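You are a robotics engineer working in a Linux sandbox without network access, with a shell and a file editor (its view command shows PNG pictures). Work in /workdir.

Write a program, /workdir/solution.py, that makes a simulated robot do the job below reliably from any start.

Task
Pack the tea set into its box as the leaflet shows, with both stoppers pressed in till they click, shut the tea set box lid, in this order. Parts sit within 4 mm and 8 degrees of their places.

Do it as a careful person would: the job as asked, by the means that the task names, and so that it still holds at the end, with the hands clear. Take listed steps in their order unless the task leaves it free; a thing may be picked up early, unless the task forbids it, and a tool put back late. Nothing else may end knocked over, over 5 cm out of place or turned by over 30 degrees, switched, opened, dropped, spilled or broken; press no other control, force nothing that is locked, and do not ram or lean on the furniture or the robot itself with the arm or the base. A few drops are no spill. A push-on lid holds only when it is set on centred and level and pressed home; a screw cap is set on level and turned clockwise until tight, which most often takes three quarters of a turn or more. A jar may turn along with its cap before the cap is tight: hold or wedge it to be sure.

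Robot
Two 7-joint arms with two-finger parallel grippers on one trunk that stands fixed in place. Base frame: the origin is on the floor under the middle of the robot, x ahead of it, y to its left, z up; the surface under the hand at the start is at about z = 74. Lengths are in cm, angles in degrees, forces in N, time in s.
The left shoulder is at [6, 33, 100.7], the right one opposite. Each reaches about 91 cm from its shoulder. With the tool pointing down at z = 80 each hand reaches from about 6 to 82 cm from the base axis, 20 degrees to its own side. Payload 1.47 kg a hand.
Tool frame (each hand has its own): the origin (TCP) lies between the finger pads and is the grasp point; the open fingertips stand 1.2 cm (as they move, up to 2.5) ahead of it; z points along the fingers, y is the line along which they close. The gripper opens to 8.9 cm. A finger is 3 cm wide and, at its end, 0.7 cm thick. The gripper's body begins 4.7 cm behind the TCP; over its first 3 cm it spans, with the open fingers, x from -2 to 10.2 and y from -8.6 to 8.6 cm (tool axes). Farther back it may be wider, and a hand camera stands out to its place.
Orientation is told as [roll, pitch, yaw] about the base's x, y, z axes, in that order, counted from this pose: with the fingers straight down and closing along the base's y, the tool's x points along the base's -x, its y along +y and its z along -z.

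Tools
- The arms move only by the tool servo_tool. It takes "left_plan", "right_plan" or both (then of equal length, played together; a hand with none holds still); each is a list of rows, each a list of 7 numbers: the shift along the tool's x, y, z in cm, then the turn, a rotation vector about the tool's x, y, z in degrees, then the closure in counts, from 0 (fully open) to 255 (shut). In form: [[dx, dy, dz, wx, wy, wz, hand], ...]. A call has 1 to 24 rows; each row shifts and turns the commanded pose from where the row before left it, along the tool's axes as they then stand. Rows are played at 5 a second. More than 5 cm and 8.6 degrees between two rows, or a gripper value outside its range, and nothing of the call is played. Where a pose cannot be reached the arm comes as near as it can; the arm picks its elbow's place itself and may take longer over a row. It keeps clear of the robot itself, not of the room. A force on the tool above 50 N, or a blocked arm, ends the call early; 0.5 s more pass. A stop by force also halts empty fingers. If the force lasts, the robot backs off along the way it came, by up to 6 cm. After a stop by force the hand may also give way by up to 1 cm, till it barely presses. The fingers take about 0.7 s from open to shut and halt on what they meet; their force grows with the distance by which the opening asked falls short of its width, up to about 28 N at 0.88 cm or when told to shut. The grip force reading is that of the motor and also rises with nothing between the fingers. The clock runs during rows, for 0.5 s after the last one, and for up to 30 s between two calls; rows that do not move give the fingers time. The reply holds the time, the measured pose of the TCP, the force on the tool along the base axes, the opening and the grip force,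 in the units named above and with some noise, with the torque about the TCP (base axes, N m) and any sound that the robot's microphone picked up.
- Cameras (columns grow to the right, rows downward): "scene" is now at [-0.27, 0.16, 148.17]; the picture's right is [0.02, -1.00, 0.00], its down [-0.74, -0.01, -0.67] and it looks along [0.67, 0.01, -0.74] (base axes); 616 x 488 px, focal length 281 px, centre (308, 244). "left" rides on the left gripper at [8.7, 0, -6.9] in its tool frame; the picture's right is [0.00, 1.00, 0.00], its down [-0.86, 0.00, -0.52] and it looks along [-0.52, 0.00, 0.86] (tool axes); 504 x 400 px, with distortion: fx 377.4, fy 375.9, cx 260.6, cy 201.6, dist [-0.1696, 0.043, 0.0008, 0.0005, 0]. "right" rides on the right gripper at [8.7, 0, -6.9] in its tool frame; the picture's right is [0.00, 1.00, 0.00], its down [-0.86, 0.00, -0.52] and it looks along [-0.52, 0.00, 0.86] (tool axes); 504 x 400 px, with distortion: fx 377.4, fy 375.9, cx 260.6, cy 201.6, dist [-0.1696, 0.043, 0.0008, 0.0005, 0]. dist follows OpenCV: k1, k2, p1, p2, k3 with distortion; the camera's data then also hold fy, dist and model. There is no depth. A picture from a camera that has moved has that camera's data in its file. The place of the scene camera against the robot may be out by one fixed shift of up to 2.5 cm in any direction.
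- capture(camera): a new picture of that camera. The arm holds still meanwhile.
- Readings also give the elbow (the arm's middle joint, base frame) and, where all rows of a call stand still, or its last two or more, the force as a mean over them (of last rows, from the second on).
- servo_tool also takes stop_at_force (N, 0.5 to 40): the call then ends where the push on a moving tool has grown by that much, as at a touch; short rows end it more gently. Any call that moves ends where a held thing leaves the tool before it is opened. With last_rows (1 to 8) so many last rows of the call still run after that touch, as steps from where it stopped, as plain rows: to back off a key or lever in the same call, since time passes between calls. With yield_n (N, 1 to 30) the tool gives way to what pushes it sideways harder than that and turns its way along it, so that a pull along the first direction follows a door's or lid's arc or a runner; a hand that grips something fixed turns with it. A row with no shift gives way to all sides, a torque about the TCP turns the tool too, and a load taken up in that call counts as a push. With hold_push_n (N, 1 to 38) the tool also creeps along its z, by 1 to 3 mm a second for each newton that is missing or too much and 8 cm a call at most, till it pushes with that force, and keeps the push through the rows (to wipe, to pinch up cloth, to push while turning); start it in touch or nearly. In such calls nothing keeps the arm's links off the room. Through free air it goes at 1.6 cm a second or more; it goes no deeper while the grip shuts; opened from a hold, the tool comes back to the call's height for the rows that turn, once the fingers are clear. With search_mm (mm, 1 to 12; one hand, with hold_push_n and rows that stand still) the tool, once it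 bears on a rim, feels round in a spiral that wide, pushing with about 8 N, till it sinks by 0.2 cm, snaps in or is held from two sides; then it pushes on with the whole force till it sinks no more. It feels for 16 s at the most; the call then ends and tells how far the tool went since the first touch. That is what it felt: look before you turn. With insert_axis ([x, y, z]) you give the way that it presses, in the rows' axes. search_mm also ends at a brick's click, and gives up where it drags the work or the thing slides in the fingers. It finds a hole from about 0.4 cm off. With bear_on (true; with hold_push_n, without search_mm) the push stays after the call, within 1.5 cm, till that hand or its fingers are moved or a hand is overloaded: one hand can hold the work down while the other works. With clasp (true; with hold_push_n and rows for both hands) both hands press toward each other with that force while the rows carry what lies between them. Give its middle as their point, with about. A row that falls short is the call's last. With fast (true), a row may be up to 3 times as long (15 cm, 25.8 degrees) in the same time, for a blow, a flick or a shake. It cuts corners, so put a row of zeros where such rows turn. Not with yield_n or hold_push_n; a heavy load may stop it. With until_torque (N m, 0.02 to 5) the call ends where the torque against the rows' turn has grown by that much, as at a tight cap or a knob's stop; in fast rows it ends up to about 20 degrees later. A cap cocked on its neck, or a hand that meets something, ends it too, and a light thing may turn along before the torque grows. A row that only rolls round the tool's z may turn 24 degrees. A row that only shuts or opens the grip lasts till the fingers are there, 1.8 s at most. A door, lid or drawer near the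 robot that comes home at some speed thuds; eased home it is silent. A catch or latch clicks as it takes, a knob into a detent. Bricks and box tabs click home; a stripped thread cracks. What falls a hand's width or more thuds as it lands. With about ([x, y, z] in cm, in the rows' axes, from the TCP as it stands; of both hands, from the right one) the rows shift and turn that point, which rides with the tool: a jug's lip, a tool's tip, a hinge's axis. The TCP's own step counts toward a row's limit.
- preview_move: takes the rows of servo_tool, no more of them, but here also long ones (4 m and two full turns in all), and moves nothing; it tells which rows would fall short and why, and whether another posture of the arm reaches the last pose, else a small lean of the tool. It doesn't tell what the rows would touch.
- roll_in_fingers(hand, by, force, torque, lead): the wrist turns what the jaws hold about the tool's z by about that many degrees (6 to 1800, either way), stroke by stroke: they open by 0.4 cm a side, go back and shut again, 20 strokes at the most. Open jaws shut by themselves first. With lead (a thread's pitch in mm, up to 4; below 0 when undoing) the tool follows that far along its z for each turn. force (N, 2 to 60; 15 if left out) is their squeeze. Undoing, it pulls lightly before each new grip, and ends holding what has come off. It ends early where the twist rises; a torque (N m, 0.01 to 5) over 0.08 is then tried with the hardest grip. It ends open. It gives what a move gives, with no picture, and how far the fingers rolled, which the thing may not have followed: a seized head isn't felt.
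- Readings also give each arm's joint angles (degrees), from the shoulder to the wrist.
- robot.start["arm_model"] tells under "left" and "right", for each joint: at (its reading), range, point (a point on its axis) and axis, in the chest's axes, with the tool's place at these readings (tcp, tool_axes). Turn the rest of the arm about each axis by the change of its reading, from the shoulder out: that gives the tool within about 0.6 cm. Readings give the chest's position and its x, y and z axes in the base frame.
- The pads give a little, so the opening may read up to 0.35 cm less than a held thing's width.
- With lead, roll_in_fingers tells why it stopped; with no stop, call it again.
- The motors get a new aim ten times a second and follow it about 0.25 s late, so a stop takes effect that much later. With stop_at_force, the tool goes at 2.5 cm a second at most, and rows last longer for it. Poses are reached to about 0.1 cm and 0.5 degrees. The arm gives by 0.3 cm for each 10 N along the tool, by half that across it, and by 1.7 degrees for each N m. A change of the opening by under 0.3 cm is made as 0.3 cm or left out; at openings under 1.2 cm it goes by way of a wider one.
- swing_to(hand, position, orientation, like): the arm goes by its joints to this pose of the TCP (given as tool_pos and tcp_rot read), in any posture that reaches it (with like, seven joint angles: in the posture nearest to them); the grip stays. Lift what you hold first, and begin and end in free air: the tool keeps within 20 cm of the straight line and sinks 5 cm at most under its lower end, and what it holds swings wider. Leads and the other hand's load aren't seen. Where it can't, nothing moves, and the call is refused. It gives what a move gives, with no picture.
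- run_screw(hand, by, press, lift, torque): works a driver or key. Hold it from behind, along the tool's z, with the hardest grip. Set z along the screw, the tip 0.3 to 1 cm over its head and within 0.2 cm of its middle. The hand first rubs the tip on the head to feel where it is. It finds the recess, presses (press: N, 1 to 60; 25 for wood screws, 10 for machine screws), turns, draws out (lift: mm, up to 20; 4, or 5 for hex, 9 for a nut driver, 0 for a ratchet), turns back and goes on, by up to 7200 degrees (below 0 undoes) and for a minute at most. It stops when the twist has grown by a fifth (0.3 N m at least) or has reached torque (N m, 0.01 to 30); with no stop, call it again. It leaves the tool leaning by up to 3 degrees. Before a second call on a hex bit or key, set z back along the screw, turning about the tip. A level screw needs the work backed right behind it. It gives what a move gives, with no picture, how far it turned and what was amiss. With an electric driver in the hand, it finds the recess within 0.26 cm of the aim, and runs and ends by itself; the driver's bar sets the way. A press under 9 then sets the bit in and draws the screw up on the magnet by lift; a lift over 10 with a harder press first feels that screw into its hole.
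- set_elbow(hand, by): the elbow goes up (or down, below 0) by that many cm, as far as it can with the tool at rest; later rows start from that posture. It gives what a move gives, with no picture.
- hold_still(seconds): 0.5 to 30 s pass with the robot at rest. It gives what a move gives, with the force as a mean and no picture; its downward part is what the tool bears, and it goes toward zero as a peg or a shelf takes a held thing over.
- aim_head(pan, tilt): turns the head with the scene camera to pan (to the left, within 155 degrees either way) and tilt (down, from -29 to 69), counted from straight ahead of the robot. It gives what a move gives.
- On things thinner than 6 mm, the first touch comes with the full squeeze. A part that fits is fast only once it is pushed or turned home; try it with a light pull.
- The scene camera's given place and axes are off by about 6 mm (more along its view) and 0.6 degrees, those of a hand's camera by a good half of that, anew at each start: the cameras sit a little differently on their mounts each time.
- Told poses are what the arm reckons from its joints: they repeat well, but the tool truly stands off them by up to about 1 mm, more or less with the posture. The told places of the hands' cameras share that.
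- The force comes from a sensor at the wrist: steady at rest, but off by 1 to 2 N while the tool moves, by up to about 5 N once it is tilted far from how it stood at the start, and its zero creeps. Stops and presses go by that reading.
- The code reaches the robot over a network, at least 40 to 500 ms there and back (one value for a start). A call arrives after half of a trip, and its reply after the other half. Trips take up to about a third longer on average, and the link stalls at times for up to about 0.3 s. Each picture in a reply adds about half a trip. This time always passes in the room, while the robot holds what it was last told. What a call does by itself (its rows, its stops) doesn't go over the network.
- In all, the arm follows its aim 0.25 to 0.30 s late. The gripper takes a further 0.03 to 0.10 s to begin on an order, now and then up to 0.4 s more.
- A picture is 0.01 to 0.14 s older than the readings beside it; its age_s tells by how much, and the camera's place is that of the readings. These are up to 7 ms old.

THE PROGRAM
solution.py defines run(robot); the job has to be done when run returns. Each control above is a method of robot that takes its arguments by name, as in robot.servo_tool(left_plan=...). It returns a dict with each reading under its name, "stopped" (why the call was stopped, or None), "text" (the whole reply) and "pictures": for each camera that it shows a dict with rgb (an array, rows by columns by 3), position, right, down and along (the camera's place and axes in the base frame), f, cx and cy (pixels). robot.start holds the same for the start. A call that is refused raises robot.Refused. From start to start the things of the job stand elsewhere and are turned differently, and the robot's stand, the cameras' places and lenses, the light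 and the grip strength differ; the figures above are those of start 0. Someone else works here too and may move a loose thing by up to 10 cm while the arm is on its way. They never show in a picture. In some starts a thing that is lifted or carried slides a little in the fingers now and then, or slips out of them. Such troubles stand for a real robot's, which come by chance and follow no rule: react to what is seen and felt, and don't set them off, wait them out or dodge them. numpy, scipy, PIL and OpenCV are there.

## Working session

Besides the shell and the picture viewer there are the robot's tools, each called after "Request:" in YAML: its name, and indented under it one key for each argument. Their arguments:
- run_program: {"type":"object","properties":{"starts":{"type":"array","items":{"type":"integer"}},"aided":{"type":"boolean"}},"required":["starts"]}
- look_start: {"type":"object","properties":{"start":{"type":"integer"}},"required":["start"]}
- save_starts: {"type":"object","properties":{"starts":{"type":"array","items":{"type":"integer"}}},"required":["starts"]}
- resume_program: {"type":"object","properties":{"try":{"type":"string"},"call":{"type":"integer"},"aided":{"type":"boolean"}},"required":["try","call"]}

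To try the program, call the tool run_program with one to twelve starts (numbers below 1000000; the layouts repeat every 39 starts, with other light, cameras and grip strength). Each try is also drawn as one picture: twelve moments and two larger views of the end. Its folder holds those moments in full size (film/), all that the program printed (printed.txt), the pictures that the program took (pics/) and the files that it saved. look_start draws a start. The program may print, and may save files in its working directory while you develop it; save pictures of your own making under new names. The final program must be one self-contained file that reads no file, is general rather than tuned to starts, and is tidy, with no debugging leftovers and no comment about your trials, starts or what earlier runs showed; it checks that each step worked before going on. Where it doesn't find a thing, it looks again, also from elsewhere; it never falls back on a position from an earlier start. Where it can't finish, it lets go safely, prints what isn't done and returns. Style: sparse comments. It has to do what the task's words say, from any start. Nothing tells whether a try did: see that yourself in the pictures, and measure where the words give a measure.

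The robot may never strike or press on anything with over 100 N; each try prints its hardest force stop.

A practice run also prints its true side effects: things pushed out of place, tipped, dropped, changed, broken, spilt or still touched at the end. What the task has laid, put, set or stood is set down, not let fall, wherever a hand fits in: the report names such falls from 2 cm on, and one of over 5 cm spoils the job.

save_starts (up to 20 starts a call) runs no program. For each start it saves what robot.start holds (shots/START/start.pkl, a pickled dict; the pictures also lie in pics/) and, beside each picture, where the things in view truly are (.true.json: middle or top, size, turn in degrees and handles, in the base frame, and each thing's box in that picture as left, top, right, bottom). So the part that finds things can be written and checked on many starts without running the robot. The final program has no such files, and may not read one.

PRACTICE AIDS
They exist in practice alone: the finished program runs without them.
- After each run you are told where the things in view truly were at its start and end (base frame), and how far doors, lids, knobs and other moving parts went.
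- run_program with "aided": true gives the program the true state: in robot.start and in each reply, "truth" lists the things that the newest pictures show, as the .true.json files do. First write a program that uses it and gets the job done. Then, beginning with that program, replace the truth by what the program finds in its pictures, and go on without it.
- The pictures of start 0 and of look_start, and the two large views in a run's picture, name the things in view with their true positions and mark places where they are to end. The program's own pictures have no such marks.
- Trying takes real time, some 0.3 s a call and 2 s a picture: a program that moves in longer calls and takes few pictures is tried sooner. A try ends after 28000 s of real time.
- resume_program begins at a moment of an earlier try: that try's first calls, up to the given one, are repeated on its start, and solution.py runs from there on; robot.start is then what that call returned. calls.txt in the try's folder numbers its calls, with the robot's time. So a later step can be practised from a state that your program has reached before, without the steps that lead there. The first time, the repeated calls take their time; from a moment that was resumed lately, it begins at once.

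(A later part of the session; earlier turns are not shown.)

View /workdir/dev/v.png

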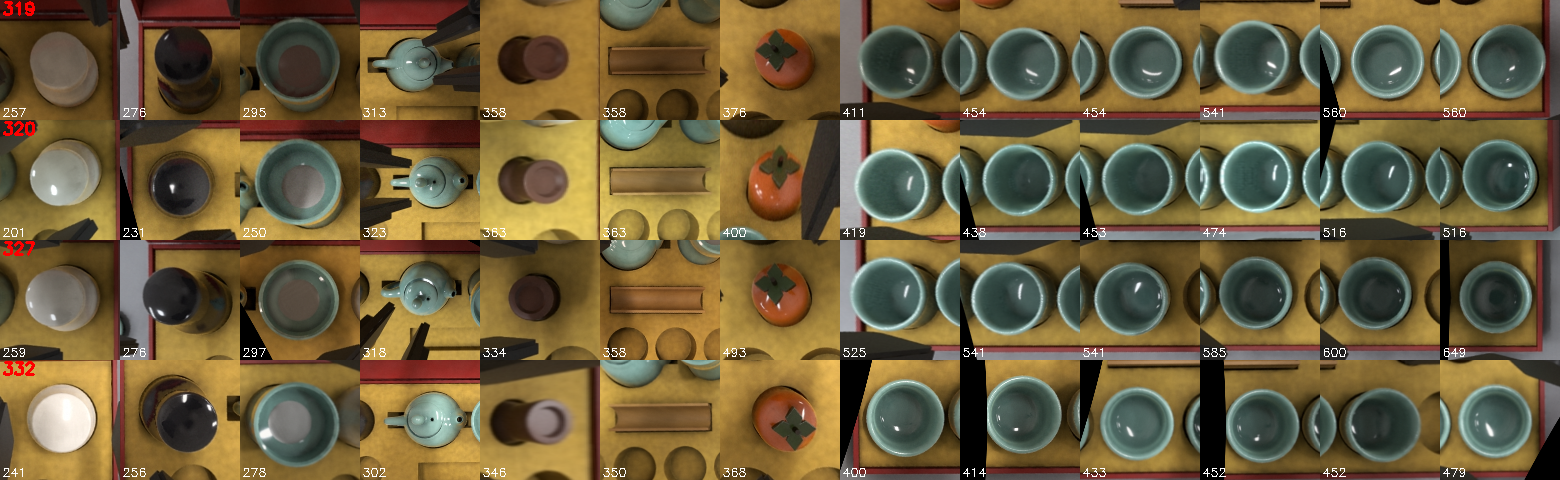

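Request:
run_program:
  starts: [321,322,323,324,325,326,328,329,330,333,334,335]

```text
start 321: the program ran to its end; ended at 735 s after 474 calls; force stops 0; side effects: none; picture: runs/078_start321/film.png
truly, at the start (base frame, cm): tea set box middle [57.5, 14.1, 75.8], turned -84.0 degrees; celadon pot middle [69.9, 49.6, 76.4], turned -159.0 degrees; celadon pot lid middle [48.7, 38.5, 75.4], turned 166.0 degrees; celadon pitcher middle [62.3, -10.3, 76.6], turned -85.0 degrees; celadon strainer middle [55.5, -34.0, 75.2], turned -69.0 degrees; small caddy middle [39.0, 30.7, 76.5], turned 64.0 degrees; small caddy middle [58.3, -18.5, 76.5], turned 2.0 degrees; celadon cup middle [40.2, 41.1, 75.5], turned 11.0 degrees; celadon cup middle [39.7, 21.0, 75.5], turned 81.0 degrees; celadon cup middle [79.5, 34.6, 75.5], turned -143.0 degrees; celadon cup middle [38.3, -6.0, 75.5], turned -56.0 degrees; celadon cup middle [53.7, -10.7, 75.5], turned 103.0 degrees; celadon cup middle [40.1, 7.9, 75.5], turned 90.0 degrees; clay tea pet middle [56.2, 43.4, 75.4], turned -117.0 degrees; clay lid rest middle [48.6, -18.4, 75.3], turned 151.0 degrees; bamboo scoop middle [70.3, -24.4, 74.7], turned 96.0 degrees
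truly, at the end (base frame, cm): tea set box middle [57.5, 14.0, 75.8], turned -85.0 degrees; celadon pot middle [63.2, 18.2, 77.2], turned -85.0 degrees; celadon pot lid middle [63.3, 17.5, 80.0], turned -85.0 degrees; celadon pitcher middle [64.2, 8.5, 77.4], turned -88.0 degrees; celadon strainer middle [64.2, 8.6, 80.2], turned -93.0 degrees; small caddy middle [62.3, 28.3, 77.3], turned 70.0 degrees; small caddy middle [64.9, 1.0, 77.3], turned 37.0 degrees; celadon cup middle [50.8, 10.4, 77.4], turned 17.0 degrees; celadon cup middle [49.7, 22.1, 77.4], turned 100.0 degrees; celadon cup middle [50.3, 16.2, 77.4], turned -38.0 degrees; celadon cup middle [51.3, 4.7, 77.4], turned 109.0 degrees; bamboo scoop middle [56.3, 13.3, 77.5], turned 96.0 degrees; caddy stopper middle [62.3, 28.3, 80.1], turned -55.0 degrees; caddy stopper middle [64.9, 1.0, 80.1], turned -106.0 degrees; tea set box lid middle [57.5, 14.0, 81.1], turned to -0.0 degrees (shut 0.0, open 108.0); cup box middle [45.5, -44.5, 76.2], turned -87.0 degrees
truly, parts that move: tea set box lid turns from 0 (shut) to 108 (open) degrees: -0 at the start, -0 to -0 on the way, -0 at the end
The tea set is packed and the lid is shut.

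start 322: the program ran to its end; ended at 790 s after 496 calls; force stops 0; side effects: none; picture: runs/078_start322/film.png
truly, at the start (base frame, cm): tea set box middle [51.8, 8.2, 75.8], turned -91.0 degrees; celadon pot middle [66.0, 42.2, 76.4], turned -90.0 degrees; celadon pot lid middle [55.6, 35.1, 75.4], turned 72.0 degrees; celadon pitcher middle [64.2, -16.9, 76.6], turned 23.0 degrees; celadon strainer middle [61.0, -30.3, 75.2], turned 63.0 degrees; small caddy middle [81.2, 39.2, 76.5], turned 156.0 degrees; small caddy middle [58.6, -40.0, 76.5], turned 7.0 degrees; celadon cup middle [48.6, 33.2, 75.5], turned 86.0 degrees; celadon cup middle [57.6, 46.4, 75.5], turned 107.0 degrees; celadon cup middle [40.0, 35.2, 75.5], turned 169.0 degrees; celadon cup middle [50.1, -17.3, 75.5], turned 73.0 degrees; celadon cup middle [42.0, -26.9, 75.5], turned -68.0 degrees; celadon cup middle [40.9, -18.7, 75.5], turned 8.0 degrees; clay lid rest middle [52.5, -32.7, 75.3], turned 48.0 degrees; bamboo scoop middle [74.2, -15.0, 74.7], turned 85.0 degrees; caddy stopper middle [66.1, 31.2, 75.1], turned 87.0 degrees
truly, at the end (base frame, cm): tea set box middle [51.9, 8.1, 75.8], turned -91.0 degrees; celadon pot middle [58.0, 11.5, 77.2], turned -92.0 degrees; celadon pitcher middle [57.8, 1.8, 77.4], turned -93.0 degrees; celadon strainer middle [57.9, 1.8, 80.2], turned 76.0 degrees; small caddy middle [57.6, -5.8, 77.3], turned 6.0 degrees; celadon cup middle [45.1, 16.9, 77.4], turned -180.0 degrees; celadon cup middle [44.9, 11.1, 77.4], turned -177.0 degrees; celadon cup middle [44.4, -6.3, 77.4], turned 71.0 degrees; celadon cup middle [44.8, 5.3, 77.4], turned 12.0 degrees; clay lid rest middle [50.7, -3.8, 77.5], turned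 47.0 degrees; bamboo scoop middle [50.6, 7.6, 77.5], turned 88.0 degrees; caddy stopper middle [57.6, -5.8, 80.1], turned 99.0 degrees; tea set box lid middle [51.9, 8.1, 81.1], turned to -0.0 degrees (shut 0.0, open 108.0); cup box middle [45.5, -49.5, 76.2], turned -87.0 degrees
truly, parts that move: tea set box lid turns from 0 (shut) to 108 (open) degrees: -0 at the start, -0 to -0 on the way, -0 at the end
The tea set is packed and the lid is shut.

start 323: the program ran to its end; ended at 679 s after 405 calls; force stops 0; side effects: none; picture: runs/078_start323/film.png
truly, at the start (base frame, cm): tea set box middle [65.5, 3.0, 75.8], turned -95.0 degrees; celadon pot middle [70.2, 39.4, 76.4], turned 163.0 degrees; celadon pot lid middle [46.1, 8.2, 75.4], turned 92.0 degrees; celadon pitcher middle [70.8, -25.9, 76.6], turned -101.0 degrees; celadon strainer middle [74.6, -38.0, 75.2], turned -146.0 degrees; small caddy middle [44.7, 38.4, 76.5], turned 50.0 degrees; small caddy middle [53.3, -24.1, 76.5], turned 0.0 degrees; celadon cup middle [52.2, 27.3, 75.5], turned -125.0 degrees; celadon cup middle [58.7, 40.2, 75.5], turned 121.0 degrees; celadon cup middle [43.6, 28.8, 75.5], turned -160.0 degrees; celadon cup middle [43.3, -22.8, 75.5], turned -167.0 degrees; celadon cup middle [53.8, -31.3, 75.5], turned 175.0 degrees; celadon cup middle [45.5, -5.3, 75.5], turned -76.0 degrees; clay tea pet middle [71.6, 28.7, 75.4], turned -25.0 degrees; clay lid rest middle [53.4, -39.4, 75.3], turned -178.0 degrees; bamboo scoop middle [77.6, -23.9, 74.7], turned -93.0 degrees
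truly, at the end (base frame, cm): tea set box middle [65.5, 2.9, 75.8], turned -95.0 degrees; celadon pot middle [71.8, 5.9, 77.2], turned -94.0 degrees; celadon pot lid middle [71.8, 5.3, 80.0], turned -93.0 degrees; celadon pitcher middle [70.9, -3.7, 77.4], turned -96.0 degrees; celadon strainer middle [70.9, -3.8, 80.2], turned -137.0 degrees; small caddy middle [72.8, 15.9, 77.3], turned 15.0 degrees; small caddy middle [70.2, -11.2, 77.3], turned 10.0 degrees; celadon cup middle [58.7, 6.4, 77.4], turned 129.0 degrees; celadon cup middle [58.3, 0.7, 77.4], turned -167.0 degrees; celadon cup middle [57.6, -5.2, 77.4], turned -172.0 degrees; celadon cup middle [59.3, 12.4, 77.4], turned -65.0 degrees; bamboo scoop middle [64.2, 2.5, 77.5], turned -96.0 degrees; caddy stopper middle [72.8, 15.9, 80.1], turned -4.0 degrees; caddy stopper middle [70.2, -11.2, 80.1], turned -99.0 degrees; tea set box lid middle [65.4, 3.0, 81.1], turned to -0.0 degrees (shut 0.0, open 108.0); cup box middle [50.5, -54.5, 76.2], turned -87.0 degrees
truly, parts that move: tea set box lid turns from 0 (shut) to 108 (open) degrees: -0 at the start, -0 to -0 on the way, -0 at the end
The tea set is packed and the lid is shut.

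start 324: the program ran to its end; ended at 811 s after 475 calls; force stops 0; side effects: none; picture: runs/078_start324/film.png
truly, at the start (base frame, cm): tea set box middle [54.8, -5.7, 75.8], turned -91.0 degrees; celadon pot middle [67.3, 28.3, 76.4], turned 92.0 degrees; celadon pitcher middle [70.6, -48.8, 76.6], turned 6.0 degrees; celadon strainer middle [63.3, -38.9, 75.2], turned -108.0 degrees; small caddy middle [49.7, -38.8, 76.5], turned 112.0 degrees; celadon cup middle [53.6, 22.9, 75.5], turned 157.0 degrees; celadon cup middle [37.9, -4.5, 75.5], turned -124.0 degrees; celadon cup middle [40.4, 22.3, 75.5], turned 177.0 degrees; celadon cup middle [51.3, -53.7, 75.5], turned 14.0 degrees; celadon cup middle [39.6, -47.7, 75.5], turned 127.0 degrees; celadon cup middle [50.4, -30.1, 75.5], turned 88.0 degrees; clay tea pet middle [39.3, 11.2, 75.4], turned -176.0 degrees; clay lid rest middle [40.7, -36.2, 75.3], turned -156.0 degrees; bamboo scoop middle [73.0, -35.5, 74.7], turned -93.0 degrees; caddy stopper middle [40.5, 33.7, 75.1], turned 21.0 degrees; caddy stopper middle [62.1, -49.9, 75.1], turned 42.0 degrees
truly, at the end (base frame, cm): tea set box middle [54.9, -5.7, 75.8], turned -91.0 degrees; celadon pot middle [61.1, -2.1, 77.2], turned -89.0 degrees; celadon pitcher middle [60.9, -11.9, 77.4], turned -91.0 degrees; celadon strainer middle [60.9, -11.9, 80.2], turned -109.0 degrees; celadon cup middle [47.9, 3.1, 77.4], turned -128.0 degrees; celadon cup middle [48.0, 8.9, 77.4], turned -139.0 degrees; celadon cup middle [47.8, -2.7, 77.4], turned -168.0 degrees; clay tea pet middle [54.2, 6.3, 77.6], turned -179.0 degrees; clay lid rest middle [53.9, -17.7, 77.5], turned -157.0 degrees; bamboo scoop middle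 [53.6, -6.2, 77.5], turned -91.0 degrees; tea set box lid middle [54.8, -5.7, 81.1], turned to -0.0 degrees (shut 0.0, open 108.0); cup box middle [45.5, -64.5, 76.2], turned -87.0 degrees
truly, parts that move: tea set box lid turns from 0 (shut) to 108 (open) degrees: -0 at the start, -0 to -0 on the way, -0 at the end
The tea set is packed and the lid is shut.

start 325: the program ran to its end; ended at 914 s after 491 calls; force stops 0; side effects: none; picture: runs/078_start325/film.png
truly, at the start (base frame, cm): tea set box middle [58.4, -3.2, 75.8], turned -88.0 degrees; celadon pot middle [62.8, 26.0, 76.4], turned 127.0 degrees; celadon pot lid middle [73.1, 35.6, 75.4], turned -26.0 degrees; celadon pitcher middle [55.1, -37.3, 76.6], turned -1.0 degrees; celadon strainer middle [61.1, -49.7, 75.2], turned 83.0 degrees; small caddy middle [75.3, 26.0, 76.5], turned -67.0 degrees; small caddy middle [70.2, -49.7, 76.5], turned 99.0 degrees; celadon cup middle [40.9, 9.7, 75.5], turned 159.0 degrees; celadon cup middle [47.3, 33.0, 75.5], turned -134.0 degrees; celadon cup middle [43.4, 22.3, 75.5], turned 107.0 degrees; celadon cup middle [42.7, -31.0, 75.5], turned 150.0 degrees; celadon cup middle [41.6, -22.4, 75.5], turned -7.0 degrees; celadon cup middle [43.1, -42.6, 75.5], turned 19.0 degrees; clay tea pet middle [52.7, 19.7, 75.4], turned 161.0 degrees; clay lid rest middle [54.1, -27.3, 75.3], turned -159.0 degrees; bamboo scoop middle [69.0, -37.5, 74.7], turned -100.0 degrees
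truly, at the end (base frame, cm): tea set box middle [58.5, -3.2, 75.8], turned -89.0 degrees; celadon pot middle [64.3, 0.5, 77.2], turned -89.0 degrees; celadon pot lid middle [64.3, 0.0, 80.0], turned -88.0 degrees; celadon pitcher middle [64.7, -9.2, 77.4], turned -89.0 degrees; celadon strainer middle [64.7, -9.3, 80.2], turned 99.0 degrees; small caddy middle [64.2, 10.6, 77.3], turned -95.0 degrees; small caddy middle [64.8, -16.8, 77.3], turned 100.0 degrees; clay lid rest middle [57.8, -15.3, 77.5], turned -157.0 degrees; bamboo scoop middle [57.2, -3.9, 77.5], turned -89.0 degrees; caddy stopper middle [64.2, 10.6, 80.1], turned 8.0 degrees; caddy stopper middle [64.8, -16.8, 80.1], turned 165.0 degrees; tea set box lid middle [58.4, -3.2, 81.1], turned to -0.0 degrees (shut 0.0, open 108.0); cup box middle [45.5, -59.5, 76.2], turned -87.0 degrees
truly, parts that move: tea set box lid turns from 0 (shut) to 108 (open) degrees: -0 at the start, -0 to -0 on the way, -0 at the end
Setback: the left hand did not arrive: stopped (left hand): the held thing left the tool; the commanded pose is now the measured one
Setback: lifting the pot was stopped: stopped in row 5 (left hand): the held thing left the tool; the commanded pose is now the measured one
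The tea set is packed and the lid is shut.

start 326: the program ran to its end; ended at 1000 s after 577 calls; force stops 0; side effects: none; picture: runs/078_start326/film.png
truly, at the start (base frame, cm): tea set box middle [60.0, 14.0, 75.8], turned -90.0 degrees; celadon pot middle [81.3, 32.4, 76.4], turned -18.0 degrees; celadon pot lid middle [64.6, 38.9, 75.4], turned -103.0 degrees; celadon pitcher middle [58.2, -30.5, 76.6], turned 64.0 degrees; celadon strainer middle [79.5, -26.0, 75.2], turned -6.0 degrees; small caddy middle [73.4, 48.9, 76.5], turned -104.0 degrees; small caddy middle [47.0, -27.7, 76.5], turned -89.0 degrees; celadon cup middle [47.6, 39.5, 75.5], turned -77.0 degrees; celadon cup middle [54.5, 49.8, 75.5], turned 134.0 degrees; celadon cup middle [44.1, 23.9, 75.5], turned -5.0 degrees; celadon cup middle [44.3, -4.2, 75.5], turned 11.0 degrees; celadon cup middle [56.1, -20.0, 75.5], turned 73.0 degrees; celadon cup middle [43.2, 7.4, 75.5], turned 14.0 degrees; clay tea pet middle [56.3, 39.4, 75.4], turned -159.0 degrees; clay lid rest middle [62.2, -9.7, 75.3], turned 176.0 degrees; bamboo scoop middle [80.0, -9.2, 74.7], turned -92.0 degrees
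truly, at the end (base frame, cm): tea set box middle [60.1, 13.7, 75.8], turned -90.0 degrees; tea set box lid middle [60.0, 13.7, 81.1], turned to -0.0 degrees (shut 0.0, open 108.0); cup box middle [50.5, -44.5, 76.2], turned -87.0 degrees
truly, parts that move: tea set box lid turns from 0 (shut) to 108 (open) degrees: -0 at the start, -0 to -0 on the way, -0 at the end
The tea set is packed and the lid is shut.

start 328: the program ran to its end; ended at 715 s after 450 calls; force stops 0; side effects: none; picture: runs/078_start328/film.png
truly, at the start (base frame, cm): tea set box middle [50.0, -1.0, 75.8], turned -90.0 degrees; celadon pot middle [68.7, 24.3, 76.4], turned -87.0 degrees; celadon pot lid middle [57.2, 22.7, 75.4], turned 92.0 degrees; celadon pitcher middle [70.6, -20.2, 76.6], turned 17.0 degrees; celadon strainer middle [55.4, -25.1, 75.2], turned 97.0 degrees; small caddy middle [50.0, 36.4, 76.5], turned 163.0 degrees; small caddy middle [47.8, -41.9, 76.5], turned -89.0 degrees; celadon cup middle [43.7, 24.1, 75.5], turned -126.0 degrees; celadon cup middle [31.8, 13.1, 75.5], turned 57.0 degrees; celadon cup middle [34.8, 22.7, 75.5], turned 134.0 degrees; celadon cup middle [39.5, -37.2, 75.5], turned 153.0 degrees; celadon cup middle [38.4, -27.1, 75.5], turned 80.0 degrees; celadon cup middle [52.1, -33.4, 75.5], turned 22.0 degrees; clay tea pet middle [33.8, 34.5, 75.4], turned -34.0 degrees; clay lid rest middle [34.3, -13.0, 75.3], turned -40.0 degrees; bamboo scoop middle [65.1, -33.5, 74.7], turned -73.0 degrees
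truly, at the end (base frame, cm): tea set box middle [50.1, -1.0, 75.8], turned -90.0 degrees; celadon pot middle [56.1, 2.7, 77.2], turned -89.0 degrees; celadon pot lid middle [56.2, 2.0, 80.0], turned -90.0 degrees; celadon pitcher middle [56.1, -7.1, 77.4], turned -96.0 degrees; celadon strainer middle [56.2, -7.1, 80.2], turned 97.0 degrees; small caddy middle [56.1, 12.8, 77.3], turned 163.0 degrees; small caddy middle [56.2, -14.7, 77.3], turned -89.0 degrees; bamboo scoop middle [48.9, -1.6, 77.5], turned -90.0 degrees; caddy stopper middle [56.1, 12.8, 80.1], turned 170.0 degrees; caddy stopper middle [56.2, -14.7, 80.1], turned -5.0 degrees; tea set box lid middle [50.1, -1.0, 81.1], turned to -0.0 degrees (shut 0.0, open 108.0); cup box middle [40.5, -59.5, 76.2], turned -87.0 degrees; tea brick middle [50.0, -59.5, 75.3], turned -87.0 degrees
truly, parts that move: tea set box lid turns from 0 (shut) to 108 (open) degrees: -0 at the start, -0 to -0 on the way, -0 at the end
Setback: the pitcher is not where it was seen
The tea set is packed and the lid is shut.

start 329: the program ran to its end; ended at 690 s after 414 calls; force stops 0; side effects: none; picture: runs/078_start329/film.png
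truly, at the start (base frame, cm): tea set box middle [59.1, 8.8, 75.8], turned -86.0 degrees; celadon pot middle [59.7, 36.6, 76.4], turned -97.0 degrees; celadon pot lid middle [70.1, 34.2, 75.4], turned 159.0 degrees; celadon pitcher middle [51.8, -18.7, 76.6], turned -124.0 degrees; celadon strainer middle [57.0, -31.3, 75.2], turned 91.0 degrees; small caddy middle [57.2, 46.8, 76.5], turned 86.0 degrees; small caddy middle [41.6, -10.3, 76.5], turned -20.0 degrees; celadon cup middle [44.1, 35.1, 75.5], turned 145.0 degrees; celadon cup middle [36.1, 31.7, 75.5], turned -89.0 degrees; celadon cup middle [39.7, 4.3, 75.5], turned 11.0 degrees; celadon cup middle [39.5, -20.6, 75.5], turned 46.0 degrees; celadon cup middle [65.4, -37.5, 75.5], turned -106.0 degrees; celadon cup middle [45.3, -35.6, 75.5], turned 162.0 degrees; clay tea pet middle [39.8, 45.3, 75.4], turned 41.0 degrees; clay lid rest middle [33.8, -9.7, 75.3], turned 171.0 degrees; bamboo scoop middle [64.8, -22.6, 74.7], turned -103.0 degrees
truly, at the end (base frame, cm): tea set box middle [59.1, 8.8, 75.8], turned -86.0 degrees; celadon pot middle [64.9, 12.9, 77.2], turned -87.0 degrees; celadon pot lid middle [64.9, 12.1, 80.0], turned -87.0 degrees; celadon pitcher middle [65.5, 3.1, 77.4], turned -86.0 degrees; celadon strainer middle [65.5, 3.2, 80.2], turned 109.0 degrees; small caddy middle [64.1, 22.9, 77.3], turned 90.0 degrees; small caddy middle [66.1, -4.4, 77.3], turned -32.0 degrees; celadon cup middle [51.4, 17.1, 77.4], turned 118.0 degrees; celadon cup middle [51.7, 11.2, 77.4], turned -86.0 degrees; celadon cup middle [52.2, 5.5, 77.4], turned 48.0 degrees; celadon cup middle [52.7, -0.5, 77.4], turned 150.0 degrees; bamboo scoop middle [57.8, 8.3, 77.5], turned -86.0 degrees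; caddy stopper middle [64.1, 22.9, 80.1], turned 15.0 degrees; caddy stopper middle [66.1, -4.4, 80.1], turned 105.0 degrees; tea set box lid middle [59.0, 8.8, 81.1], turned to -0.0 degrees (shut 0.0, open 108.0); cup box middle [40.5, -49.5, 76.2], turned -87.0 degrees
truly, parts that move: tea set box lid turns from 0 (shut) to 108 (open) degrees: -0 at the start, -0 to -0 on the way, -0 at the end
Setback: the black stopper is not where it was seen
The tea set is packed and the lid is shut.

start 330: the program ran to its end; ended at 757 s after 404 calls; force stops 0; side effects: none; picture: runs/078_start330/film.png
truly, at the start (base frame, cm): tea set box middle [69.5, 8.0, 75.8], turned -88.0 degrees; celadon pot middle [72.0, 32.9, 76.4], turned -173.0 degrees; celadon pot lid middle [59.4, 31.7, 75.4], turned 175.0 degrees; celadon pitcher middle [49.0, -12.6, 76.6], turned -122.0 degrees; celadon strainer middle [28.5, -30.8, 75.2], turned -63.0 degrees; small caddy middle [29.9, 41.0, 76.5], turned 153.0 degrees; small caddy middle [37.8, -32.1, 76.5], turned -18.0 degrees; celadon cup middle [48.7, 33.1, 75.5], turned 121.0 degrees; celadon cup middle [35.9, 27.6, 75.5], turned 61.0 degrees; celadon cup middle [45.9, 23.0, 75.5], turned 113.0 degrees; celadon cup middle [41.4, -23.5, 75.5], turned 67.0 degrees; celadon cup middle [36.3, -1.7, 75.5], turned -138.0 degrees; celadon cup middle [36.8, -11.6, 75.5], turned -119.0 degrees; clay tea pet middle [35.9, 14.9, 75.4], turned -156.0 degrees; clay lid rest middle [52.1, -24.6, 75.3], turned -138.0 degrees; bamboo scoop middle [56.6, -37.3, 74.7], turned 24.0 degrees
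truly, at the end (base frame, cm): tea set box middle [69.6, 8.0, 75.8], turned -88.0 degrees; celadon pot middle [75.3, 11.8, 77.2], turned -88.0 degrees; celadon pot lid middle [75.4, 11.1, 80.0], turned -90.0 degrees; celadon pitcher middle [75.9, 2.1, 77.4], turned -89.0 degrees; celadon strainer middle [75.8, 2.0, 80.2], turned -32.0 degrees; tea set box lid middle [69.6, 8.0, 81.1], turned to -0.0 degrees (shut 0.0, open 108.0); cup box middle [35.5, -54.5, 76.2], turned -87.0 degrees; tea brick middle [45.0, -54.5, 75.3], turned -87.0 degrees
truly, parts that move: tea set box lid turns from 0 (shut) to 108 (open) degrees: -0 at the start, -0 to -0 on the way, -0 at the end
The tea set is packed and the lid is shut.

start 333: the program ran to its end; ended at 786 s after 514 calls; force stops 0; side effects: none; picture: runs/078_start333/film.png
truly, at the start (base frame, cm): tea set box middle [46.8, 7.6, 75.8], turned -88.0 degrees; celadon pot middle [68.0, 38.8, 76.4], turned -157.0 degrees; celadon pot lid middle [49.0, 34.3, 75.4], turned 96.0 degrees; celadon pitcher middle [64.1, -17.7, 76.6], turned 35.0 degrees; celadon strainer middle [60.5, -27.2, 75.2], turned 103.0 degrees; small caddy middle [25.7, 24.1, 76.5], turned 61.0 degrees; small caddy middle [58.0, -39.8, 76.5], turned 117.0 degrees; celadon cup middle [56.4, 32.6, 75.5], turned 164.0 degrees; celadon cup middle [28.5, -4.0, 75.5], turned -64.0 degrees; celadon cup middle [44.2, -31.4, 75.5], turned -65.0 degrees; celadon cup middle [30.3, -39.2, 75.5], turned 47.0 degrees; celadon cup middle [51.3, -19.8, 75.5], turned 112.0 degrees; clay tea pet middle [32.9, 32.9, 75.4], turned -65.0 degrees; clay lid rest middle [42.8, -21.9, 75.3], turned 81.0 degrees; bamboo scoop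 middle [44.7, -40.1, 74.7], turned 16.0 degrees; caddy stopper middle [42.8, 43.2, 75.1], turned 92.0 degrees
truly, at the end (base frame, cm): tea set box middle [46.9, 7.6, 75.8], turned -88.0 degrees; celadon pot middle [52.7, 11.3, 77.2], turned -87.0 degrees; celadon pot lid middle [52.7, 10.7, 80.0], turned -89.0 degrees; celadon pitcher middle [53.0, 1.8, 77.4], turned -93.0 degrees; celadon strainer middle [53.0, 1.7, 80.2], turned 55.0 degrees; small caddy middle [52.4, 21.5, 77.3], turned 64.0 degrees; small caddy middle [53.5, -5.8, 77.3], turned 116.0 degrees; celadon cup middle [39.5, 16.2, 77.4], turned 166.0 degrees; celadon cup middle [39.9, 4.5, 77.4], turned -62.0 degrees; celadon cup middle [40.1, -1.5, 77.4], turned 34.0 degrees; celadon cup middle [39.6, 10.3, 77.4], turned 115.0 degrees; bamboo scoop middle [45.6, 7.1, 77.5], turned 92.0 degrees; caddy stopper middle [52.4, 21.5, 80.1], turned 93.0 degrees; caddy stopper middle [53.5, -5.8, 80.1], turned 64.0 degrees; tea set box lid middle [46.8, 7.6, 81.1], turned to -0.0 degrees (shut 0.0, open 108.0); cup box middle [35.5, -54.5, 76.2], turned -87.0 degrees
truly, parts that move: tea set box lid turns from 0 (shut) to 108 (open) degrees: -0 at the start, -0 to -0 on the way, -0 at the end
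Setback: the strainer does not go into its place
The tea set is packed and the lid is shut.

start 334: the program ran to its end; ended at 802 s after 445 calls; force stops 0; side effects: none; picture: runs/078_start334/film.png
truly, at the start (base frame, cm): tea set box middle [45.8, -6.7, 75.8], turned -89.0 degrees; celadon pot middle [55.9, 29.2, 76.4], turned -87.0 degrees; celadon pot lid middle [64.0, 11.6, 75.4], turned -23.0 degrees; celadon pitcher middle [57.7, -30.6, 76.6], turned -115.0 degrees; celadon strainer middle [59.3, -53.0, 75.2], turned 169.0 degrees; small caddy middle [47.0, 29.7, 76.5], turned 86.0 degrees; small caddy middle [41.3, -42.7, 76.5], turned -32.0 degrees; celadon cup middle [33.2, 16.9, 75.5], turned 169.0 degrees; celadon cup middle [73.1, 14.8, 75.5], turned -54.0 degrees; celadon cup middle [42.9, 16.2, 75.5], turned 82.0 degrees; celadon cup middle [29.1, -16.2, 75.5], turned 147.0 degrees; celadon cup middle [50.4, -48.7, 75.5], turned -17.0 degrees; celadon cup middle [36.7, -50.9, 75.5], turned 92.0 degrees; clay tea pet middle [32.5, 30.7, 75.4], turned -51.0 degrees; clay lid rest middle [44.2, -32.3, 75.3], turned 3.0 degrees; bamboo scoop middle [65.8, -35.1, 74.7], turned 78.0 degrees
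truly, at the end (base frame, cm): tea set box middle [45.8, -6.8, 75.8], turned -89.0 degrees; small caddy middle [52.2, -20.2, 77.3], turned -31.0 degrees; celadon cup middle [39.0, -21.4, 77.4], turned -68.0 degrees; celadon cup middle [38.9, -15.6, 77.4], turned -15.0 degrees; clay lid rest middle [45.1, -18.7, 77.5], turned 3.0 degrees; tea set box lid middle [45.8, -6.8, 81.1], turned to -0.0 degrees (shut 0.0, open 108.0); cup box middle [35.5, -64.5, 76.2], turned -87.0 degrees; tea brick middle [45.0, -64.5, 75.3], turned -87.0 degrees
truly, parts that move: tea set box lid turns from 0 (shut) to 108 (open) degrees: -0 at the start, -0 to -0 on the way, -0 at the end
The tea set is packed and the lid is shut.

start 335: the program ran to its end; ended at 733 s after 484 calls; force stops 0; side effects: none; picture: runs/078_start335/film.png
truly, at the start (base frame, cm): tea set box middle [45.4, 9.2, 75.8], turned -89.0 degrees; celadon pot middle [65.2, 44.0, 76.4], turned -42.0 degrees; celadon pot lid middle [41.8, 44.2, 75.4], turned -95.0 degrees; celadon strainer middle [39.0, -38.6, 75.2], turned 82.0 degrees; small caddy middle [51.3, 41.1, 76.5], turned 87.0 degrees; small caddy middle [65.0, -10.2, 76.5], turned 14.0 degrees; celadon cup middle [40.7, 35.4, 75.5], turned -80.0 degrees; celadon cup middle [28.8, 30.3, 75.5], turned 153.0 degrees; celadon cup middle [29.6, -2.2, 75.5], turned -2.0 degrees; celadon cup middle [41.8, -17.8, 75.5], turned 68.0 degrees; celadon cup middle [51.4, -35.2, 75.5], turned -92.0 degrees; clay tea pet middle [32.9, 47.9, 75.4], turned -165.0 degrees; clay lid rest middle [40.9, -26.7, 75.3], turned 114.0 degrees; bamboo scoop middle [56.1, -27.7, 74.7], turned -168.0 degrees; caddy stopper middle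 [28.1, 20.0, 75.1], turned -46.0 degrees; caddy stopper middle [53.7, -17.7, 75.1], turned -75.0 degrees
truly, at the end (base frame, cm): tea set box middle [45.4, 9.2, 75.8], turned -89.0 degrees; tea set box lid middle [45.4, 9.2, 81.1], turned to -0.0 degrees (shut 0.0, open 108.0); cup box middle [35.5, -49.5, 76.2], turned -87.0 degrees; tea brick middle [45.0, -49.5, 75.3], turned -87.0 degrees; brown carton left bottom flap middle [35.8, -68.0, 74.8], turned to 0.0 degrees (shut 90.0, open 0.0); sample tin middle [54.5, -49.5, 76.2], turned -90.0 degrees; brown carton front bottom flap middle [35.4, -71.0, 74.2], turned to 0.0 degrees (shut 90.0, open 0.0)
truly, parts that move: tea set box lid turns from 0 (shut) to 108 (open) degrees: -0 at the start, -0 to -0 on the way, -0 at the end; brown carton left bottom flap turns from 90 (shut) to 0 (open) degrees: 0 at the start, 0 to 0 on the way, 0 at the end; brown carton front bottom flap turns from 90 (shut) to 0 (open) degrees: 0 at the start, 0 to 0 on the way, 0 at the end
Setback: the pot is not where it was seen
The tea set is packed and the lid is shut.
```

```bash
cd /workdir/dev; cat > e078.txt <<'E'
321 57.5 14.0 -85|pot 63.2 18.2 77.2 -85;lid 63.3 17.5 80.0 -85;pit 64.2 8.5 77.4 -88;str 64.2 8.6 80.2 0;cad 62.3 28.3 77.3 0;cad 64.9 1.0 77.3 0;cup 50.8 10.4 77.4 0;cup 49.7 22.1 77.4 0;cup 50.3 16.2 77.4 0;cup 51.3 4.7 77.4 0;sco 56.3 13.3 77.5 96;sto 62.3 28.3 80.1 0;sto 64.9 1.0 80.1 0
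322 51.9 8.1 -91|pot 58.0 11.5 77.2 -92;pit 57.8 1.8 77.4 -93;str 57.9 1.8 80.2 0;cad 57.6 -5.8 77.3 0;cup 45.1 16.9 77.4 0;cup 44.9 11.1 77.4 0;cup 44.4 -6.3 77.4 0;cup 44.8 5.3 77.4 0;rest 50.7 -3.8 77.5 0;sco 50.6 7.6 77.5 88;sto 57.6 -5.8 80.1 0
323 65.5 2.9 -95|pot 71.8 5.9 77.2 -94;lid 71.8 5.3 80.0 -93;pit 70.9 -3.7 77.4 -96;str 70.9 -3.8 80.2 0;cad 72.8 15.9 77.3 0;cad 70.2 -11.2 77.3 0;cup 58.7 6.4 77.4 0;cup 58.3 0.7 77.4 0;cup 57.6 -5.2 77.4 0;cup 59.3 12.4 77.4 0;sco 64.2 2.5 77.5 -96;sto 72.8 15.9 80.1 0;sto 70.2 -11.2 80.1 0
324 54.9 -5.7 -91|pot 61.1 -2.1 77.2 -89;pit 60.9 -11.9 77.4 -91;str 60.9 -11.9 80.2 0;cup 47.9 3.1 77.4 0;cup 48.0 8.9 77.4 0;cup 47.8 -2.7 77.4 0;pet 54.2 6.3 77.6 -179;rest 53.9 -17.7 77.5 0;sco 53.6 -6.2 77.5 -91
325 58.5 -3.2 -89|pot 64.3 0.5 77.2 -89;lid 64.3 0.0 80.0 -88;pit 64.7 -9.2 77.4 -89;str 64.7 -9.3 80.2 0;cad 64.2 10.6 77.3 0;cad 64.8 -16.8 77.3 0;rest 57.8 -15.3 77.5 0;sco 57.2 -3.9 77.5 -89;sto 64.2 10.6 80.1 0;sto 64.8 -16.8 80.1 0
328 50.1 -1.0 -90|pot 56.1 2.7 77.2 -89;lid 56.2 2.0 80.0 -90;pit 56.1 -7.1 77.4 -96;str 56.2 -7.1 80.2 0;cad 56.1 12.8 77.3 0;cad 56.2 -14.7 77.3 0;sco 48.9 -1.6 77.5 -90;sto 56.1 12.8 80.1 0;sto 56.2 -14.7 80.1 0
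329 59.1 8.8 -86|pot 64.9 12.9 77.2 -87;lid 64.9 12.1 80.0 -87;pit 65.5 3.1 77.4 -86;str 65.5 3.2 80.2 0;cad 64.1 22.9 77.3 0;cad 66.1 -4.4 77.3 0;cup 51.4 17.1 77.4 0;cup 51.7 11.2 77.4 0;cup 52.2 5.5 77.4 0;cup 52.7 -0.5 77.4 0;sco 57.8 8.3 77.5 -86;sto 64.1 22.9 80.1 0;sto 66.1 -4.4 80.1 0
330 69.6 8.0 -88|pot 75.3 11.8 77.2 -88;lid 75.4 11.1 80.0 -90;pit 75.9 2.1 77.4 -89;str 75.8 2.0 80.2 0
333 46.9 7.6 -88|pot 52.7 11.3 77.2 -87;lid 52.7 10.7 80.0 -89;pit 53.0 1.8 77.4 -93;str 53.0 1.7 80.2 0;cad 52.4 21.5 77.3 0;cad 53.5 -5.8 77.3 0;cup 39.5 16.2 77.4 0;cup 39.9 4.5 77.4 0;cup 40.1 -1.5 77.4 0;cup 39.6 10.3 77.4 0;sco 45.6 7.1 77.5 92;sto 52.4 21.5 80.1 0;sto 53.5 -5.8 80.1 0
334 45.8 -6.8 -89|cad 52.2 -20.2 77.3 0;cup 39.0 -21.4 77.4 0;cup 38.9 -15.6 77.4 0;rest 45.1 -18.7 77.5 0
E
./py ends.py e078.txt; ./py seats.py 078 $(awk -F'|' '{split($1,a," "); printf "%s:%s,%s,%s ",a[1],a[2],a[3],a[4]}' e078.txt) 326:60.1,13.7,-90 335:45.4,9.2,-89
```

```text
321 13 listed; worst 0.26 cm (white stopper) worst turn 3 (pitcher)
322 11 listed; worst 0.20 cm (pot) worst turn 2 (pitcher)
323 13 listed; worst 0.18 cm (white stopper) worst turn 2 (pot lid)
324 9 listed; worst 0.16 cm (cup) worst turn 2 (tea pet)
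325 10 listed; worst 0.19 cm (pot lid) worst turn 1 (pot lid)
328 9 listed; worst 0.14 cm (scoop) worst turn 6 (pitcher)
329 13 listed; worst 0.13 cm (pot lid) worst turn 1 (pot lid)
330 4 listed; worst 0.20 cm (pot) worst turn 2 (pot lid)
333 13 listed; worst 0.22 cm (pot) worst turn 5 (pitcher)
334 4 listed; worst 0.25 cm (white caddy) worst turn 0 (white caddy)
```

View /workdir/dev/v.png

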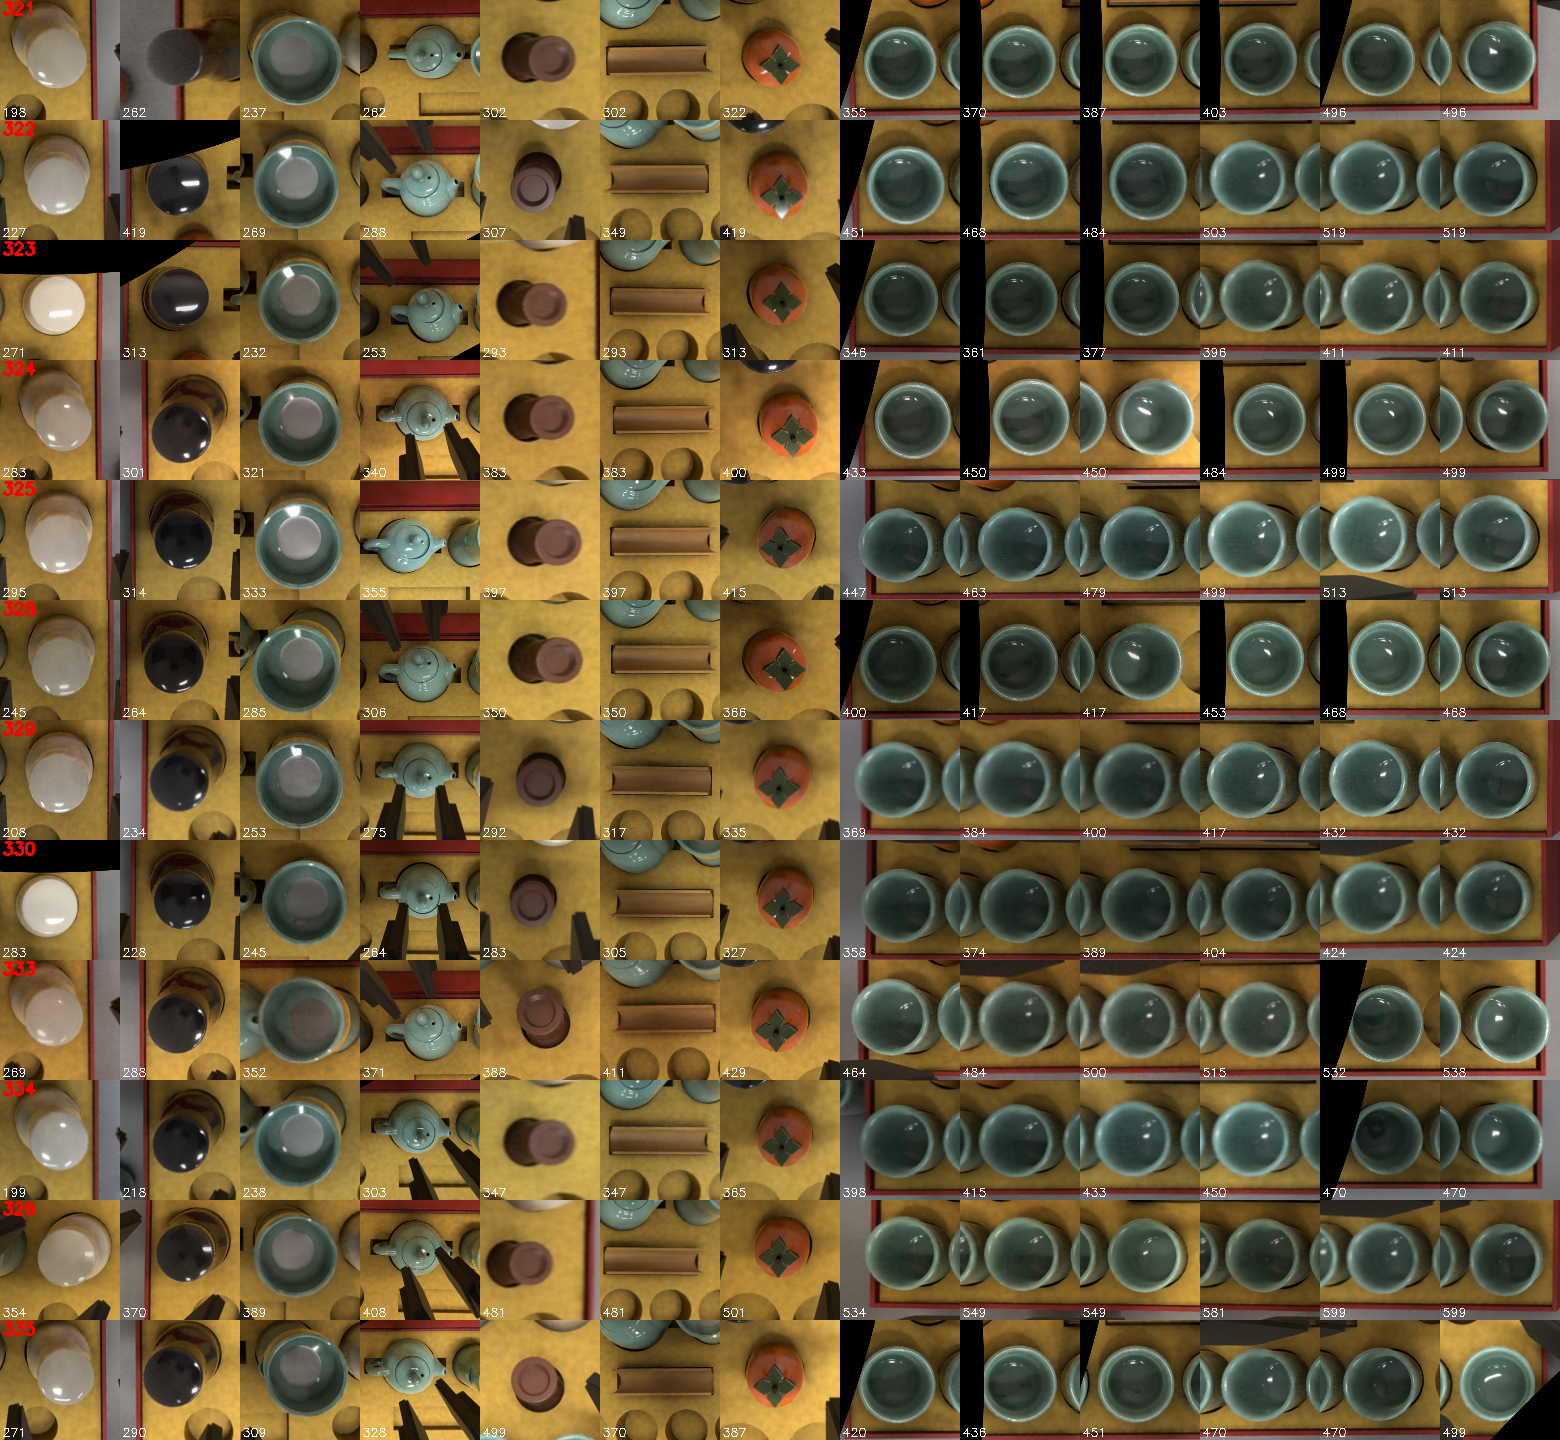

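```bash
cd /workdir && cmp solution.py dev/bak/final_c60.py && echo same && wc -l solution.py && python3 -c "import ast;ast.parse(open('solution.py').read());print('parses')" && grep -nE "truth|open\(|pickle|imwrite|np\.save|np\.load" solution.py | head; ls -d */ | head -30
```

```text
same
2668 solution.py
parses
dev/
pics/
runs/
shots/
src/
start0/
```

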